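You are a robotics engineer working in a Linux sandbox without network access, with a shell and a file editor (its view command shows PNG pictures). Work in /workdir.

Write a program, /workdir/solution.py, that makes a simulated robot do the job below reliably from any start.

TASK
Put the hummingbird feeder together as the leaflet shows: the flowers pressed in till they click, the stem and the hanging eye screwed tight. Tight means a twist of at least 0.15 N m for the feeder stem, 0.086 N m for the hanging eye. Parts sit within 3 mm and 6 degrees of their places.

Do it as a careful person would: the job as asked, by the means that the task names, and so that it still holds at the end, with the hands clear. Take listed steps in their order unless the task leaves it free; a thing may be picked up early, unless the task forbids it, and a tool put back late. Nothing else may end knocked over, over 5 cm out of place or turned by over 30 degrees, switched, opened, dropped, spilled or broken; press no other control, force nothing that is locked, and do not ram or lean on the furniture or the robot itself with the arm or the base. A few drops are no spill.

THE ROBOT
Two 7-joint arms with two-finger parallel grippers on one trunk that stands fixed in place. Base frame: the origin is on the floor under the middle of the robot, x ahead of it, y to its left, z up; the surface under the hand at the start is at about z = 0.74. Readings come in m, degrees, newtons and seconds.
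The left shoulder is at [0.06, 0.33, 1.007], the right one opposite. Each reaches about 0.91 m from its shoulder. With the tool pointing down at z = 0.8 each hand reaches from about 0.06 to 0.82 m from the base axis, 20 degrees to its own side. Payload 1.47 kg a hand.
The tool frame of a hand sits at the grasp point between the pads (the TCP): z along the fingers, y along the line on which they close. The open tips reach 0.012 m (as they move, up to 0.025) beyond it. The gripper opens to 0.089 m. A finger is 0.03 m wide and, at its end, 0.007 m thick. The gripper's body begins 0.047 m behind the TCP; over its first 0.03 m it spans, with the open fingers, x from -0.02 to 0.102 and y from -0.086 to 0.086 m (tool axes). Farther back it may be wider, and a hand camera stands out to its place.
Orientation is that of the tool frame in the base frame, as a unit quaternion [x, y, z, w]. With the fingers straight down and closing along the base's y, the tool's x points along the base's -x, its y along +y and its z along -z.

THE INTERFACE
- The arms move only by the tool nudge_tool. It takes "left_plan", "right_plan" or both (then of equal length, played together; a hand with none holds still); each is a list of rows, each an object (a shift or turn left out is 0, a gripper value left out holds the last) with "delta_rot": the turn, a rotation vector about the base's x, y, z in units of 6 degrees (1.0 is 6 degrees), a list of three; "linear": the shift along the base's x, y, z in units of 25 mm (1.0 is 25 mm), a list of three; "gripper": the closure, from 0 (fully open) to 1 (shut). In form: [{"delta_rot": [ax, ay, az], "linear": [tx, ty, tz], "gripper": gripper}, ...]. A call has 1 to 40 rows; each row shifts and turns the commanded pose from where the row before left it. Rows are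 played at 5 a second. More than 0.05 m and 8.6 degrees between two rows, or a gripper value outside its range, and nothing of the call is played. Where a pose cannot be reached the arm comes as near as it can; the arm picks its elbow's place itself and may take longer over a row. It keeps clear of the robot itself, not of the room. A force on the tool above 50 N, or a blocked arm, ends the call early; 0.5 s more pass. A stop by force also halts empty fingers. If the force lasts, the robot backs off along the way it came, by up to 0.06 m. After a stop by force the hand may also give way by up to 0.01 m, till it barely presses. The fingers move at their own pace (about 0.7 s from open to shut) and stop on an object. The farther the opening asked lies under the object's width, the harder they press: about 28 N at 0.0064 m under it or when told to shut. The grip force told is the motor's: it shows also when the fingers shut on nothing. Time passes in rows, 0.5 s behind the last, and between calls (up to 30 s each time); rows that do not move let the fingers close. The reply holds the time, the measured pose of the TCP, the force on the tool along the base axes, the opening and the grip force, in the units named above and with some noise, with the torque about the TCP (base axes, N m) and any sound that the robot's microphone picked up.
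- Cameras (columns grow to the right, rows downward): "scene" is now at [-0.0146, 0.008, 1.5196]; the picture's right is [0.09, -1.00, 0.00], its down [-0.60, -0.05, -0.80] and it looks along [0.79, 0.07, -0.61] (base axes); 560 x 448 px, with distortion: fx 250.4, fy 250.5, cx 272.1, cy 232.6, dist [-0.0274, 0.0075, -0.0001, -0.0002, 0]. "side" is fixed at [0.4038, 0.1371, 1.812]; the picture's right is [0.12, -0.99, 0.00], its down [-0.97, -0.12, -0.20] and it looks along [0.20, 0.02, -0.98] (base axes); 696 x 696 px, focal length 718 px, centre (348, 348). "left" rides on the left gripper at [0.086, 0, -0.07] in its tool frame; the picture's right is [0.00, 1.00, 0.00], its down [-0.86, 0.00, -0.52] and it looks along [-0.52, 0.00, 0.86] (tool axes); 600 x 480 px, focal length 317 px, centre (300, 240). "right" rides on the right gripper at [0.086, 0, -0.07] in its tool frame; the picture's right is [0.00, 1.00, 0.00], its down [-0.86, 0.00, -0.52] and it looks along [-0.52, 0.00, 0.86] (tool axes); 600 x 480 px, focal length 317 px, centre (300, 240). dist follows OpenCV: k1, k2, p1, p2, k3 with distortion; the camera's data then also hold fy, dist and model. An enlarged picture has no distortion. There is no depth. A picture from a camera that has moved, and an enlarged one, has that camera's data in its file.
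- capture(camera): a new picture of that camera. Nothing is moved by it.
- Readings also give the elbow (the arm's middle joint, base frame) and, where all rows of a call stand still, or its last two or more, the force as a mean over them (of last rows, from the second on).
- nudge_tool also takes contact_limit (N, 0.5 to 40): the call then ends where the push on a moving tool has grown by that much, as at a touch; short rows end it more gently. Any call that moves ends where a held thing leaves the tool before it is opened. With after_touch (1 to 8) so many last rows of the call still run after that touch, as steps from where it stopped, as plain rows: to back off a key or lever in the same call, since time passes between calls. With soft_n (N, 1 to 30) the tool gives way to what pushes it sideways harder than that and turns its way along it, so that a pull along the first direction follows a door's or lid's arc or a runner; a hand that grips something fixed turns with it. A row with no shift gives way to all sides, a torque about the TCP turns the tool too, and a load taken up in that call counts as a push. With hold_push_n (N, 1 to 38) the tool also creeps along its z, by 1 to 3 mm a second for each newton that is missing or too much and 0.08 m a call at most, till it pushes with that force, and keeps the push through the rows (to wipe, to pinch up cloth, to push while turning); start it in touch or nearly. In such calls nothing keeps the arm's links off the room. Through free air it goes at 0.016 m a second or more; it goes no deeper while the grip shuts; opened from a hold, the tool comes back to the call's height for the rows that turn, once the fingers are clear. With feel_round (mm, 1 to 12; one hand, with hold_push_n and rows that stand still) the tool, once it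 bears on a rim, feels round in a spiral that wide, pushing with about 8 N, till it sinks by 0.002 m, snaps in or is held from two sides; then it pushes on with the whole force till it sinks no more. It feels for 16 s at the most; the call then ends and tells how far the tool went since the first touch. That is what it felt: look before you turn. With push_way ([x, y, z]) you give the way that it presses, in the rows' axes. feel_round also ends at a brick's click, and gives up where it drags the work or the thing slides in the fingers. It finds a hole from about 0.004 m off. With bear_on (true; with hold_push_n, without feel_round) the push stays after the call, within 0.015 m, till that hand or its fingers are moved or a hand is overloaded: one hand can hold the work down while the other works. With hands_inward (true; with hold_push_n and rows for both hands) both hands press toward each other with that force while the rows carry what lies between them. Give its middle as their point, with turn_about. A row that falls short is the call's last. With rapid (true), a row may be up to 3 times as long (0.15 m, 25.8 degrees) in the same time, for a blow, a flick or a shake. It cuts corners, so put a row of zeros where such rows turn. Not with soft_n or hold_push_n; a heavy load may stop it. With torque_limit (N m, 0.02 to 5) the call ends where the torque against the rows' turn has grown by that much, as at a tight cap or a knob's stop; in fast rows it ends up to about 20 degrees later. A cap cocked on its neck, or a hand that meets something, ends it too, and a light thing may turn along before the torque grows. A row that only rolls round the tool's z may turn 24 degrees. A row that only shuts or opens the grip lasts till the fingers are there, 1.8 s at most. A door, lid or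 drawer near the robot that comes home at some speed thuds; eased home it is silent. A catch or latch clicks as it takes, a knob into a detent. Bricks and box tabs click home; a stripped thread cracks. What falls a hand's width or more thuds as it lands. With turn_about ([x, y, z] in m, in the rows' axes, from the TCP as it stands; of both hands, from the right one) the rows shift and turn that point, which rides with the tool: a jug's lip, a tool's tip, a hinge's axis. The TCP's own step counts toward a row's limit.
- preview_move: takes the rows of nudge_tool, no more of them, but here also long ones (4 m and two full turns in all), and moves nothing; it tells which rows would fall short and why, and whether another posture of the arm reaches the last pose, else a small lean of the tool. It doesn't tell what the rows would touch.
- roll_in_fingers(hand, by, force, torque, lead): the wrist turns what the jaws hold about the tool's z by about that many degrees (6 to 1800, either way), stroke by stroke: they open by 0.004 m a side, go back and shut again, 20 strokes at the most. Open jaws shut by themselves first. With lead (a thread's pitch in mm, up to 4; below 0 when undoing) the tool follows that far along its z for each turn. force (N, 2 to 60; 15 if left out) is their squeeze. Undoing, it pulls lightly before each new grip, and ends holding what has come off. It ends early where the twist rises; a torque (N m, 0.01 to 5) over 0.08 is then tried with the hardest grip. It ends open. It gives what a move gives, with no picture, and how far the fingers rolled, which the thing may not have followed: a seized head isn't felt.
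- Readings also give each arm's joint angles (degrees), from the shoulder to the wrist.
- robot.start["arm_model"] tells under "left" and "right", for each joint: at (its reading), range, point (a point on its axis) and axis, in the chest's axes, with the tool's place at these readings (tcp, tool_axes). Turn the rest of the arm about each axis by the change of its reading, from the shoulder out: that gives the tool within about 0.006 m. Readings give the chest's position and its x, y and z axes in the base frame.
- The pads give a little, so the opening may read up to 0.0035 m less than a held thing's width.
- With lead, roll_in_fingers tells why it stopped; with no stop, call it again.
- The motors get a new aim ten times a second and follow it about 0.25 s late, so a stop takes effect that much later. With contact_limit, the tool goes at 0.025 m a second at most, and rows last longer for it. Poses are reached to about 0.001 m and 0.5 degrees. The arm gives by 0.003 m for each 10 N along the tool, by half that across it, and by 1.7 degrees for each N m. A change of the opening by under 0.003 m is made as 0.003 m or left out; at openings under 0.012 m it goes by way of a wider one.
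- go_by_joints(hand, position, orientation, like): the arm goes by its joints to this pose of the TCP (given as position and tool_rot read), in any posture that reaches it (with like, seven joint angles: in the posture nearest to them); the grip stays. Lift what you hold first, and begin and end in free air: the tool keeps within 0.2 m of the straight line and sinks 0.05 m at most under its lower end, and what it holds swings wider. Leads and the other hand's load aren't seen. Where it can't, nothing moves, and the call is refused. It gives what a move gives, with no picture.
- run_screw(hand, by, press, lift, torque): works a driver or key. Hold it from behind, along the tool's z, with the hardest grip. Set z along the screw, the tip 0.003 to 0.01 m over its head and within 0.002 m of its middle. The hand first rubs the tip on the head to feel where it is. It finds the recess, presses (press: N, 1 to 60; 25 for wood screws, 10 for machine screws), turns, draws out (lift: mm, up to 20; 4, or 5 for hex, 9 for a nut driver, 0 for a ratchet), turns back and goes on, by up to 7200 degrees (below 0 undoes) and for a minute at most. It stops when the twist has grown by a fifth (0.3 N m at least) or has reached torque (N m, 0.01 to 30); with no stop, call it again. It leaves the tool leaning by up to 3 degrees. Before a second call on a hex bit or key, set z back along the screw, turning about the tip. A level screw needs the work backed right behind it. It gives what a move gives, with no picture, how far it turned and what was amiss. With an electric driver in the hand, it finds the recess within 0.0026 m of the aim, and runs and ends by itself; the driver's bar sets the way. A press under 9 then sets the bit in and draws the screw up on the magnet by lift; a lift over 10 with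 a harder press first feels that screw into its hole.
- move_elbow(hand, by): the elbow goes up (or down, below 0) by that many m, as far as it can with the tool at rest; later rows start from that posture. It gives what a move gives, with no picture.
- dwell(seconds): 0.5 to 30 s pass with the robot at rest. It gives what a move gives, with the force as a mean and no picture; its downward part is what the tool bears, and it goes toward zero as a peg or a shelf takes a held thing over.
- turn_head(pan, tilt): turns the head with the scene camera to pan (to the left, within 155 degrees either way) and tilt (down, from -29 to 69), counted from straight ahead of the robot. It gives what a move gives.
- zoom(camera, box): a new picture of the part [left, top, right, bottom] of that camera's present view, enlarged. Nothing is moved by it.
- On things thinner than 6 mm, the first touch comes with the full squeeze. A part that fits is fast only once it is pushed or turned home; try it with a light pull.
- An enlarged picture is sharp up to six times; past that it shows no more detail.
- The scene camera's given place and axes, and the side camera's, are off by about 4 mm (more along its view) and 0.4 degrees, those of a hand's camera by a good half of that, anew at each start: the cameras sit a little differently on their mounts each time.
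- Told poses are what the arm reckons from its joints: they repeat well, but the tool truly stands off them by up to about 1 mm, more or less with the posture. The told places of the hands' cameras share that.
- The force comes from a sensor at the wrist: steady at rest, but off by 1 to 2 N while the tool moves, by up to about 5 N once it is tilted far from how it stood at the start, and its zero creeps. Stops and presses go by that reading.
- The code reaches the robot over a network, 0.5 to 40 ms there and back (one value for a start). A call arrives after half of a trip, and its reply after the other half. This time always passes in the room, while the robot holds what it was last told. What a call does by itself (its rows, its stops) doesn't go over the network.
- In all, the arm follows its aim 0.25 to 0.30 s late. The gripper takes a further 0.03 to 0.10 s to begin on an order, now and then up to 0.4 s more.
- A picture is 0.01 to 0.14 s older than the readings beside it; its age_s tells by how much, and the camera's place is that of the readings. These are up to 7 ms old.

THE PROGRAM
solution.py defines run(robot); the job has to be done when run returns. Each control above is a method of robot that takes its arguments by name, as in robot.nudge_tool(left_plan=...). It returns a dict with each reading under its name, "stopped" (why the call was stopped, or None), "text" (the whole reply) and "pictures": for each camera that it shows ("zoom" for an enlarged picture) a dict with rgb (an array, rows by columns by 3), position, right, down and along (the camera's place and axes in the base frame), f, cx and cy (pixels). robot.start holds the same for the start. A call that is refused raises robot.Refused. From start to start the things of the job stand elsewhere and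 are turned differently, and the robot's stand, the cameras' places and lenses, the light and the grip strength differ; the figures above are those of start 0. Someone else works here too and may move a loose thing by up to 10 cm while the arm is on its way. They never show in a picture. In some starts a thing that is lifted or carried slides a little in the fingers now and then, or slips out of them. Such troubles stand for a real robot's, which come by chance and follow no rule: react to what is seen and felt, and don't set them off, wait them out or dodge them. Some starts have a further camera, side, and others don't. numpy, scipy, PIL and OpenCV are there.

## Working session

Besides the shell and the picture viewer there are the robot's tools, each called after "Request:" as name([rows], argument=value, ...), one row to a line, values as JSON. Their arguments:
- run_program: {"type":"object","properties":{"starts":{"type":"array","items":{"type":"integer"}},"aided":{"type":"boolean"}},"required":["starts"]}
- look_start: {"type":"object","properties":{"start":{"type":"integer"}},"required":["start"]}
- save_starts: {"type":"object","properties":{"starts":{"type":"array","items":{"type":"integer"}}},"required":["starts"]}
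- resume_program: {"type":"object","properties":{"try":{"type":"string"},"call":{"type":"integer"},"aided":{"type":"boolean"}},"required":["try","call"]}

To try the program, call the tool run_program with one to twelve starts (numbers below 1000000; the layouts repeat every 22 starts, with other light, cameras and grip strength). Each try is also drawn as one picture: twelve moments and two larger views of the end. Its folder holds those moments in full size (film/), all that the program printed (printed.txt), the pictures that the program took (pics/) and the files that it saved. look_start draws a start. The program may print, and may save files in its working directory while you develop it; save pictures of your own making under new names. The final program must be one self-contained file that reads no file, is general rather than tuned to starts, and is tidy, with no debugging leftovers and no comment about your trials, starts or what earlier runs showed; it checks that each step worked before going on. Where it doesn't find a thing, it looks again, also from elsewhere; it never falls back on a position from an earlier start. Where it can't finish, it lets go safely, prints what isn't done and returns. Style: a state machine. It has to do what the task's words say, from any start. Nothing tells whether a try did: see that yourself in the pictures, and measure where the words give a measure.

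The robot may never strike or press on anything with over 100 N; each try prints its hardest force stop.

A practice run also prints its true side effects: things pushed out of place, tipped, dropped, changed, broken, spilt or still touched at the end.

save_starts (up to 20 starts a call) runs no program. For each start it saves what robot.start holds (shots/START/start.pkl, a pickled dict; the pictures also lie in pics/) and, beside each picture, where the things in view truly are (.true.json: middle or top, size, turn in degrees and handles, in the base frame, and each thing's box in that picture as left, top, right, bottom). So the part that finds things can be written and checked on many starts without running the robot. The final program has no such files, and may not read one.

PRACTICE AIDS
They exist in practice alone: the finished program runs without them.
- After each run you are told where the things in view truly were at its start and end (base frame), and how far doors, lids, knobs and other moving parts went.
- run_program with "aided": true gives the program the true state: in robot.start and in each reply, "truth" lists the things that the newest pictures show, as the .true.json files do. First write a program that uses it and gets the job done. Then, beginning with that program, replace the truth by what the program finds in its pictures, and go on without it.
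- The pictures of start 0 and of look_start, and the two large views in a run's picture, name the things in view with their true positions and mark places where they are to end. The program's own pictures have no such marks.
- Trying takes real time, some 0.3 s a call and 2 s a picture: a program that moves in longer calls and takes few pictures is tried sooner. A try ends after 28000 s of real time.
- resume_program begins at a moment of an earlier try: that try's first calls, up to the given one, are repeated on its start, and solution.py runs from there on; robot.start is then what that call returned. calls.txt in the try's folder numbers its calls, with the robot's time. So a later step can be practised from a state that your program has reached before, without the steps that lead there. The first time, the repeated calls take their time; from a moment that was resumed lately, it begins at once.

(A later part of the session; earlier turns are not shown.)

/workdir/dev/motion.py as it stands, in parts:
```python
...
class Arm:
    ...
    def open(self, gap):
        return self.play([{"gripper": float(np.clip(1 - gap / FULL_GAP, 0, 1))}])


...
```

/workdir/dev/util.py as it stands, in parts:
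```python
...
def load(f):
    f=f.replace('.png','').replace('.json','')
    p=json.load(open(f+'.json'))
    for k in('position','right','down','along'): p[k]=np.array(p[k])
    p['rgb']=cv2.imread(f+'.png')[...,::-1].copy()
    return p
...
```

Request:
run_program(starts=[1,0,6,8], aided=true)

```text
start 1: the program ran to its end; ended at 451 s after 332 calls; force stops 0; side effects: none; picture: runs/012_start1/film.png
truly, at the start (base frame, m): feeder basin middle [0.651, 0.167, 0.778], turned -84.0 degrees; feeder cover middle [0.633, 0.433, 0.755], turned -81.0 degrees; ant moat middle [0.756, -0.095, 0.753], turned -93.0 degrees; moat seal middle [0.745, -0.177, 0.744], turned -88.0 degrees; feeder flower middle [0.603, 0.018, 0.757], turned -87.0 degrees; feeder flower middle [0.606, -0.046, 0.757], turned -87.0 degrees; feeder flower middle [0.609, -0.11, 0.757], turned -87.0 degrees; feeder flower middle [0.667, 0.021, 0.757], turned -87.0 degrees; feeder flower middle [0.67, -0.043, 0.757], turned -87.0 degrees; feeder flower middle [0.673, -0.107, 0.757], turned -87.0 degrees; feeder stem middle [0.795, -0.016, 0.791], turned -99.0 degrees; hanging eye middle [0.856, -0.172, 0.764], turned -86.0 degrees; flower block middle [0.638, -0.044, 0.749], turned -87.0 degrees
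truly, at the end (base frame, m): feeder basin middle [0.668, 0.165, 0.778], turned -114.0 degrees; feeder cover middle [0.668, 0.164, 0.789], turned -112.0 degrees; ant moat middle [0.667, 0.165, 0.876], turned -92.0 degrees; moat seal middle [0.745, -0.177, 0.744], turned -88.0 degrees; feeder flower middle [0.647, 0.112, 0.785], turned -117.0 degrees; feeder flower middle [0.702, 0.12, 0.785], turned -118.0 degrees; feeder flower middle [0.689, 0.216, 0.785], turned -116.0 degrees; feeder flower middle [0.724, 0.172, 0.785], turned -109.0 degrees; feeder flower middle [0.634, 0.208, 0.785], turned -116.0 degrees; feeder flower middle [0.613, 0.157, 0.785], turned -116.0 degrees; feeder stem middle [0.668, 0.165, 0.855], turned -42.0 degrees; hanging eye middle [0.856, -0.172, 0.764], turned -86.0 degrees

start 0: the program ran to its end; ended at 493 s after 363 calls; force stops 0; side effects: none; picture: runs/012_start0/film.png
truly, at the start (base frame, m): feeder basin middle [0.663, 0.133, 0.778], turned -88.0 degrees; feeder cover middle [0.654, 0.436, 0.755], turned -80.0 degrees; ant moat middle [0.813, -0.096, 0.753], turned -86.0 degrees; moat seal middle [0.705, -0.142, 0.744], turned -108.0 degrees; feeder flower middle [0.565, -0.013, 0.757], turned -83.0 degrees; feeder flower middle [0.573, -0.077, 0.757], turned -83.0 degrees; feeder flower middle [0.58, -0.14, 0.757], turned -83.0 degrees; feeder flower middle [0.629, -0.006, 0.757], turned -83.0 degrees; feeder flower middle [0.636, -0.069, 0.757], turned -83.0 degrees; feeder flower middle [0.644, -0.133, 0.757], turned -83.0 degrees; feeder stem middle [0.804, 0.016, 0.791], turned -55.0 degrees; hanging eye middle [0.814, -0.166, 0.764], turned -123.0 degrees; flower block middle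 [0.605, -0.073, 0.749], turned -83.0 degrees
truly, at the end (base frame, m): feeder basin middle [0.675, 0.132, 0.778], turned -97.0 degrees; feeder cover middle [0.676, 0.131, 0.789], turned -88.0 degrees; ant moat middle [0.675, 0.132, 0.876], turned -66.0 degrees; moat seal middle [0.675, 0.132, 0.89], turned -70.0 degrees; feeder flower middle [0.678, 0.075, 0.785], turned -92.0 degrees; feeder flower middle [0.725, 0.105, 0.785], turned -93.0 degrees; feeder flower middle [0.626, 0.157, 0.785], turned -91.0 degrees; feeder flower middle [0.723, 0.161, 0.785], turned -65.0 degrees; feeder flower middle [0.673, 0.187, 0.785], turned -92.0 degrees; feeder flower middle [0.628, 0.101, 0.785], turned -91.0 degrees; feeder stem middle [0.675, 0.132, 0.855], turned 102.0 degrees; hanging eye middle [0.814, -0.166, 0.764], turned -123.0 degrees

start 6: the program ran to its end; ended at 388 s after 281 calls; force stops 0; side effects: none; picture: runs/012_start6/film.png
truly, at the start (base frame, m): feeder basin middle [0.665, 0.165, 0.778], turned -84.0 degrees; feeder cover middle [0.736, 0.403, 0.755], turned -94.0 degrees; ant moat middle [0.767, -0.103, 0.753], turned -90.0 degrees; moat seal middle [0.655, -0.216, 0.744], turned -97.0 degrees; feeder flower middle [0.588, 0.015, 0.757], turned -98.0 degrees; feeder flower middle [0.58, -0.048, 0.757], turned -98.0 degrees; feeder flower middle [0.571, -0.111, 0.757], turned -98.0 degrees; feeder flower middle [0.652, 0.007, 0.757], turned -98.0 degrees; feeder flower middle [0.643, -0.057, 0.757], turned -98.0 degrees; feeder flower middle [0.634, -0.12, 0.757], turned -98.0 degrees; feeder stem middle [0.82, -0.004, 0.791], turned -89.0 degrees; hanging eye middle [0.763, -0.238, 0.764], turned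 -116.0 degrees; flower block middle [0.611, -0.052, 0.749], turned -98.0 degrees
truly, at the end (base frame, m): feeder basin middle [0.682, 0.162, 0.778], turned -96.0 degrees; feeder cover middle [0.683, 0.162, 0.789], turned -105.0 degrees; ant moat middle [0.767, -0.103, 0.753], turned -90.0 degrees; moat seal middle [0.655, -0.216, 0.744], turned -97.0 degrees; feeder flower middle [0.669, 0.108, 0.785], turned -110.0 degrees; feeder flower middle [0.723, 0.122, 0.785], turned -111.0 degrees; feeder flower middle [0.697, 0.216, 0.785], turned -109.0 degrees; feeder flower middle [0.737, 0.177, 0.785], turned -110.0 degrees; feeder flower middle [0.643, 0.201, 0.785], turned -109.0 degrees; feeder flower middle [0.629, 0.147, 0.785], turned -108.0 degrees; feeder stem middle [0.682, 0.162, 0.855], turned -160.0 degrees; hanging eye middle [0.763, -0.238, 0.764], turned -116.0 degrees

start 8: the program ran to its end; ended at 379 s after 270 calls; force stops 0; side effects: none; picture: runs/012_start8/film.png
truly, at the start (base frame, m): feeder basin middle [0.662, 0.152, 0.778], turned -102.0 degrees; feeder cover middle [0.685, 0.409, 0.755], turned -104.0 degrees; ant moat middle [0.758, -0.085, 0.753], turned -124.0 degrees; moat seal middle [0.743, -0.176, 0.744], turned -111.0 degrees; feeder flower middle [0.605, -0.022, 0.757], turned -99.0 degrees; feeder flower middle [0.594, -0.085, 0.757], turned -99.0 degrees; feeder flower middle [0.584, -0.148, 0.757], turned -99.0 degrees; feeder flower middle [0.668, -0.032, 0.757], turned -99.0 degrees; feeder flower middle [0.658, -0.096, 0.757], turned -99.0 degrees; feeder flower middle [0.647, -0.159, 0.757], turned -99.0 degrees; feeder stem middle [0.82, 0.087, 0.791], turned -112.0 degrees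; hanging eye middle [0.833, -0.167, 0.764], turned -57.0 degrees; flower block middle [0.626, -0.09, 0.749], turned -99.0 degrees
truly, at the end (base frame, m): feeder basin middle [0.681, 0.149, 0.778], turned -105.0 degrees; feeder cover middle [0.682, 0.149, 0.789], turned -106.0 degrees; ant moat middle [0.758, -0.085, 0.753], turned -124.0 degrees; moat seal middle [0.743, -0.176, 0.744], turned -111.0 degrees; feeder flower middle [0.666, 0.095, 0.785], turned -102.0 degrees; feeder flower middle [0.721, 0.108, 0.785], turned -103.0 degrees; feeder flower middle [0.698, 0.202, 0.785], turned -102.0 degrees; feeder flower middle [0.736, 0.162, 0.785], turned -103.0 degrees; feeder flower middle [0.643, 0.189, 0.785], turned -101.0 degrees; feeder flower middle [0.628, 0.135, 0.785], turned -101.0 degrees; feeder stem middle [0.681, 0.149, 0.855], turned -16.0 degrees; hanging eye middle [0.833, -0.167, 0.764], turned -57.0 degrees
```

```bash
cd /workdir; ls runs | tail -4; cat runs/*_start1/printed.txt | tail -75 | cut -c1-200
```

```text
012_start0
012_start1
012_start6
012_start8
turn t 226.1 p [0.6542, 0.1656, 0.8668] F [1.1, -0.7, 9.4] T [0.13, 0.15, 0.2] gap 0.0232 27.9 []
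[0.16, 0.11, 0.09, 0.08, 0.06]
    stem [0.655, 0.167, 0.855] -126.0 basin [0.655, 0.167] -103.0 cover -99.0 rel 337.0
turn t 232.8 p [0.6543, 0.1658, 0.8667] F [0.9, 0.1, 9.3] T [0.1, 0.09, 0.24] gap 0.0232 27.7 []
[0.19, 0.13, 0.1, 0.08, 0.07]
    stem [0.656, 0.167, 0.855] -132.0 basin [0.656, 0.167] -108.0 cover -105.0 rel 336.0
turn t 239.7 p [0.6544, 0.1659, 0.8666] F [0.5, -0.7, 9.5] T [0.1, 0.15, 0.24] gap 0.0232 27.9 []
[0.18, 0.14, 0.1, 0.09, 0.07]
    stem [0.656, 0.167, 0.855] -137.0 basin [0.656, 0.167] -113.0 cover -110.0 rel 336.0
turn t 246.4 p [0.654, 0.1655, 0.8666] F [1.1, -0.8, 9.1] T [0.13, 0.09, 0.19] gap 0.0232 28.1 []
[0.14, 0.11, 0.08, 0.07, 0.05]
    stem [0.655, 0.166, 0.855] -143.0 basin [0.655, 0.166] -118.0 cover -115.0 rel 335.0
turn t 253.2 p [0.6544, 0.1661, 0.8664] F [0.1, -0.3, 9.3] T [0.09, 0.06, 0.23] gap 0.0232 27.8 []
[0.16, 0.13, 0.1, 0.08, 0.07]
    stem [0.656, 0.167, 0.855] -148.0 basin [0.656, 0.167] -124.0 cover -120.0 rel 336.0
turn t 260.0 p [0.654, 0.166, 0.8663] F [-0.7, 0.2, 8.3] T [0.11, 0.03, 0.18] gap 0.0232 27.7 []
[0.14, 0.12, 0.09, 0.07, 0.06]
    stem [0.656, 0.167, 0.855] -154.0 basin [0.656, 0.167] -129.0 cover -126.0 rel 335.0
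turn t 266.8 p [0.654, 0.1657, 0.8664] F [0.5, -0.4, 7.9] T [-0.05, 0.08, 0.22] gap 0.0235 27.8 []
[0.18, 0.12, 0.11, 0.08, 0.07]
    stem [0.655, 0.166, 0.855] -158.0 basin [0.655, 0.166] -134.0 cover -131.0 rel 336.0
cover left grip 10 0 0.0299 [-0.1  0.   0.1] None [ 14.7  39.1 -29.   99.6  24.4  47.7 -15.4]
SETBACK cover stopped in row 5 (left hand): the held thing left the tool; the commanded pose is now the measured one call 39 None
[{'kind': 'cover', 'at': array([0.629, 0.435, 0.74 ]), 'yaw': -81.0, 'tilt': 0}]
cover left grip 10 0 0.0299 [ 0.2 -0.2 -0.4] None [ 13.4  38.2 -27.7 100.8  23.7  46.9 -15.5]
  down [ 0.3 -0.4 -0.3]  the force on the tool changed by as muc [ 0.4 -0.1 -0.1] call 63
  -> {'kind': 'cover', 'at': array([0.651, 0.167, 0.774]), 'yaw': -82.0, 'tilt': 0} [0.651 0.167 0.774]
flower left grip -80 0 0.0296 [ 0.3 -0.7 -0.1] None [ 34.1  42.4  -5.5  86.8   5.   51.  -53. ]
  down [-0.5  0.   1.5] the force on the tool changed by as much [ 0.3 -0.3  0.2] call 86
  press [ 1.6 -0.6  0.2] snap [-7.7  2.6 21.8]
  -> {'kind': 'flower', 'at': array([0.66 , 0.111, 0.774]), 'yaw': -87.0, 'tilt': 0} [0.6588 0.1115 0.774 ]
flower left grip -35 0 0.0296 [ 0.6 -0.4 -0.1] None [ 42.3  50.3 -11.3  73.7   9.9  56.9  -4.7]
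  down [ 0.1 -0.1  1.2] the force on the tool changed by as much [ 0.6 -0.4  0.9] call 110
  press [ 3.4 -1.1 -0. ] snap [-4.1  0.6 21.7]
  -> {'kind': 'flower', 'at': array([0.706, 0.145, 0.774]), 'yaw': -87.0, 'tilt': 0} [0.7039 0.146  0.774 ]
flower left grip -77 0 0.0296 [ 0.4 -0.3  0. ] None [ 28.6  54.5  -2.8  65.2   2.6  60.2 -51.3]
  down [0.1 0.1 1.1] the force on the tool changed by as much [ 0.5 -0.4  0.4] call 131
  press [ 2.6 -0.3 -0.3] snap [-7.1  1.2 22.1]
  -> {'kind': 'flower', 'at': array([0.701, 0.201, 0.774]), 'yaw': -81.0, 'tilt': 0} [0.6981 0.2005 0.774 ]
flower left grip -39 0 0.0296 [ 0.6 -0.4 -0.1] None [41.9 61.8 -6.1 52.3  5.4 66.1 -1.7]
  down [ 0.1 -0.1  0.4] the force on the tool changed by as much [ 0.4 -0.5 -0.9] call 152
  press [ 4.  -0.9 -0. ] None [-5.   0.8 20.3]
  -> {'kind': 'flower', 'at': array([0.652, 0.224, 0.774]), 'yaw': -88.0, 'tilt': 0} [0.6491 0.2237 0.774 ]
flower left grip -41 3 0.0296 [ 0.4 -0.5 -0.1] None [ 34.2  61.3  -5.8  53.6   6.2  62.2 -12.8]
  down [ 0.3 -0.1  0.9] the force on the tool changed by as much [ 0.5 -0.5  0. ] call 169
  press [ 3.3 -1.  -0.3] None [-7.7  2.  21.6]
  -> {'kind': 'flower', 'at': array([0.609, 0.19 , 0.774]), 'yaw': -88.0, 'tilt': 0} [0.6068 0.1908 0.774 ]
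flower left grip -35 12 0.0296 [ 0.1 -0.1  1.9] None [37.7 63.7 -4.7 51.5  5.4 53.2 -2.6]
  down [ 0.4 -0.2  0.3] the force on the tool changed by as much [ 0.7  0.2 -1.5] call 190
  press [ 5.7 -1.9  0.1] None [-7.1  2.6 20.6]
  -> {'kind': 'flower', 'at': array([0.621, 0.131, 0.774]), 'yaw': -87.0, 'tilt': 0} [0.6147 0.1341 0.774 ]
stem left grip -25 24 0.0235 [ 0.7 -0.2  0.1] None [28.  67.1 -6.5 46.5  8.1 42.5 -3.4]
  staged [0.53 0.07 0.74] [ 0.5 -1.7  1. ] [ 36.7  16.3  -6.3 135.6   8.9   4.4  -6.8]
stem left grip -29 0 0.0235 [-0.2 -0.5  0.2] None [ 37.5  25.3  -8.9 111.3   5.1  44.1  -3.2]
SLID stem [0.2 0.5 2. ] 1 0.0235 223
  down [ 0.2 -0.3  6.1] the force on the tool changed by as much [-0.1 -0.2 -1.9] call 226
  stroke 225 [0.6663 0.1656 0.878 ] [-1.   1.5  2.2] [0.02 0.05 0.  ] False
  stroke 476 [0.665  0.1637 0.8838] [ 1.5 -1.9  2.4] [ 0.05  0.11 -0.01] False
  stroke 725 [0.6645 0.1656 0.882 ] [-1.   0.1  2.6] [0.03 0.11 0.01] False
  stroke 976 [0.6642 0.1644 0.8822] [ 1.6 -1.8  3.2] [0.05 0.27 0.01] False
  stroke 1123 [0.6654 0.1655 0.8804] [0.7 1.4 0.5] [ 0.03  0.11 -0.04] True
  twist [0.06, 0.11, 0.14, 0.19, 0.22, 0.26] [-1.1  0.3 12.7] call 266
  -> {'kind': 'stem', 'at': array([0.668, 0.165, 0.804]), 'yaw': -42.0, 'tilt': 0} [0.665 0.165 0.808]
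moat right grip 19 8 0.0551 [0.5 0.2 2.7] None [17.4 62.   2.5 55.  -2.7 55.   1.2]
  staged [ 0.53 -0.17  0.74] [ 1.1 -0.1  1. ] [ 14.6  19.    3.8 130.6  -2.2  22.3   1. ]
moat left grip -47 0 0.0536 [ 0.6 -0.1  0.1] None [ 34.9  58.9  20.8  62.1 -20.   62.1   8.6]
  down [-0.  -0.2  0.1]  the force on the tool changed by as muc [ 0.8 -0.1  0.7] call 306
  -> {'kind': 'moat', 'at': array([0.667, 0.165, 0.863]), 'yaw': -92.0, 'tilt': 0} [0.668 0.165 0.863]
SETBACK seal the right hand fell short of its aim call 313 snap
[{'kind': 'seal', 'at': array([ 0.745, -0.177,  0.74 ]), 'yaw': -88.0, 'tilt': 0}]
SETBACK seal the right hand fell short of its aim call 320 snap
[{'kind': 'seal', 'at': array([ 0.745, -0.177,  0.74 ]), 'yaw': -88.0, 'tilt': 0}]
SETBACK seal the right hand fell short of its aim call 327 snap
[{'kind': 'seal', 'at': array([ 0.745, -0.177,  0.74 ]), 'yaw': -88.0, 'tilt': 0}]
                                                                                                                                                                                                        
```

```bash
cd /workdir; for s in 0 6 8; do echo == $s; grep -E "SETB|SLID|MOVED|TIPP|EMPTY|twist|press|^seal|^moat" runs/012_start$s/printed.txt | cut -c1-130; done; cat > t.py <<'E'
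import pickle
for s in (1,0,6,8):
    L=pickle.load(open(f'runs/012_start{s}/log.pkl','rb'))
    print(s,[(e['n'],e['heard']) for e in L if 'heard' in e])
    k=0
    for e in L:
        x=[l for l in e['text'].split('\n') if 'reach' in l or 'short' in l]
        if x and k<2: k+=1; print(e['n'],x[0][:260],e['right_joint angles'],e['right_position'])
E
python3 t.py
```

```text
== 0
  press [ 2.8 -1.7  0.1] None [-8.4  2.5 22. ]
  press [ 2.8 -1.4  0. ] snap [-7.1  1.6 22.2]
  press [2.6 0.1 0. ] snap [-8.8  2.2 22.3]
  press [ 1.5 -0.3 -0.3] snap [-8.2  1.7 22.1]
  press [ 2.2 -0.6 -0.1] snap [-8.4  3.  22. ]
  press [ 4.1 -1.7 -0.3] snap [-7.5  3.4 20. ]
  twist [0.03, 0.04, 0.04, 0.01, 0.04, 0.03, 0.02, 0.03, 0.03, 0.02, -0.02, 0.03] [-3.2  1.7 12.5] call 247
MOVED {'kind': 'moat', 'at': array([ 0.813, -0.096,  0.74 ]), 'yaw': -86.0, 'tilt': 0} {'kind': 'moat', 'at': array([ 0.814, -0.03
SETBACK moat moved call 256 snap
moat left grip -24 32 0.0556 [-0.1  0.4  0.1] None [24.6 69.6 -1.5 51.7  1.6 26.7 -0.3]
moat left grip 17 0 0.0552 [0.1 0.3 0.1] None [ 10.5  56.  -12.2  65.2  12.   60.   14.3]
seal right grip 6 0 0.0156 [0.2 0.3 0.6] None [15.5 53.7  1.2 69.9 -1.1 56.4 10.2]
seal left grip -9 0 0.0156 [-0.1  0.2  0.1] None [ 29.9  29.5  -1.1 112.6   1.2  37.9  19.2]
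SETBACK eye the right hand fell short of its aim call 344 snap
SETBACK eye the right hand fell short of its aim call 351 snap
SETBACK eye the right hand fell short of its aim call 358 snap
== 6
  press [ 2.4 -1.2  0.1] snap [-8.5  2.9 21.9]
  press [ 3.7 -2.6 -0.3] snap [-5.5  1.2 22.2]
  press [ 3.2 -1.  -0.2] snap [-7.3  2.2 21.7]
  press [ 1.8  0.1 -0.1] snap [-8.3  1.7 21.7]
  press [ 3.4 -0.7  0.1] snap [-5.7  1.7 20.7]
  press [ 3.8 -1.5 -0.1] snap [-6.   2.6 20.3]
SLID stem [0.4 0.2 0.2] 2 0.0236 203
  twist [0.18, 0.18, 0.3] [-1.8  1.3 13.9] call 254
SETBACK moat the right hand fell short of its aim call 262 snap
SETBACK moat the right hand fell short of its aim call 269 snap
SETBACK moat the right hand fell short of its aim call 276 snap
== 8
  press [ 1.9 -1.3  0.1] snap [-8.8  2.7 23.3]
  press [ 3.3 -1.9  0.1] snap [-6.   1.2 22.1]
  press [ 2.6 -0.4 -0.2] snap [-6.5  2.5 22. ]
  press [ 2.  -0.6 -0.3] snap [-8.8  2.  22.1]
  press [ 4.1 -1.  -0.1] snap [-6.4  2.2 21.1]
  press [ 5.7 -2.8 -0.2] snap [-6.8  4.2 21. ]
SLID stem [-0.8  0.7 -0.1] 2 0.0235 182
SLID stem [-1.6 -0.8  0.6] 1 0.0235 198
  twist [0.22, 0.29] [-3.   1.1 14.9] call 243
SETBACK moat the right hand fell short of its aim call 251 snap
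SETBACK moat the right hand fell short of its aim call 258 snap
SETBACK moat the right hand fell short of its aim call 265 snap
1 [(87, 'snap'), (111, 'snap'), (132, 'snap'), (152, 'snap'), (169, 'snap'), (190, 'snap')]
313 right hand out of reach, approached as far as the arm can: row 14 (row 14: the arm is stretched; short by 0.012 m and 0.0 degrees) [12.3, 61.2, -0.8, 22.7, 0.9, 96.1, -0.2] [0.7347, -0.1841, 0.9687]
320 right hand out of reach, approached as far as the arm can: row 14 (row 14: the arm is stretched; short by 0.014 m and 0.0 degrees) [12.4, 59.9, -1.5, 24.7, 1.4, 95.4, -0.4] [0.7342, -0.185, 0.9706]
0 [(59, 'snap'), (82, 'snap'), (99, 'snap'), (121, 'snap'), (144, 'snap'), (161, 'snap')]
344 right hand out of reach, approached as far as the arm can: row 15 (row 15: the arm is stretched; short by 0.007 m and 1.0 degrees) [6.4, 62.0, 5.5, 26.9, 8.8, 76.8, -44.1] [0.8038, -0.1738, 0.9686]
351 right hand out of reach, approached as far as the arm can: row 15 (row 15: the arm is stretched; short by 0.008 m and 1.0 degrees) [5.9, 65.1, 9.0, 21.0, 5.0, 79.8, -42.9] [0.8033, -0.1765, 0.9706]
6 [(73, 'snap'), (92, 'snap'), (111, 'snap'), (132, 'snap'), (151, 'snap'), (173, 'snap')]
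262 right hand out of reach, approached as far as the arm can: row 15 (row 15: the arm is stretched; short by 0.017 m and 1.0 degrees) [14.9, 60.4, 9.4, 26.3, -8.6, 85.8, 2.2] [0.7542, -0.1156, 0.9701]
269 right hand out of reach, approached as far as the arm can: row 15 (row 15: the arm is stretched; short by 0.016 m and 1.0 degrees) [14.5, 58.3, 9.6, 30.5, -8.5, 83.6, 2.3] [0.7539, -0.1149, 0.9691]
8 [(67, 'snap'), (88, 'snap'), (107, 'snap'), (128, 'snap'), (147, 'snap'), (168, 'snap')]
251 right hand out of reach, approached as far as the arm can: row 16 (row 16: the arm is stretched; short by 0.012 m and 0.0 degrees) [16.9, 61.6, 9.1, 24.2, -8.2, 86.7, 1.9] [0.7477, -0.0946, 0.9692]
258 right hand out of reach, approached as far as the arm can: row 16 (row 16: the arm is stretched; short by 0.013 m and 0.0 degrees) [16.7, 62.9, 10.9, 21.9, -9.8, 87.8, 2.1] [0.7476, -0.0945, 0.9702]
```

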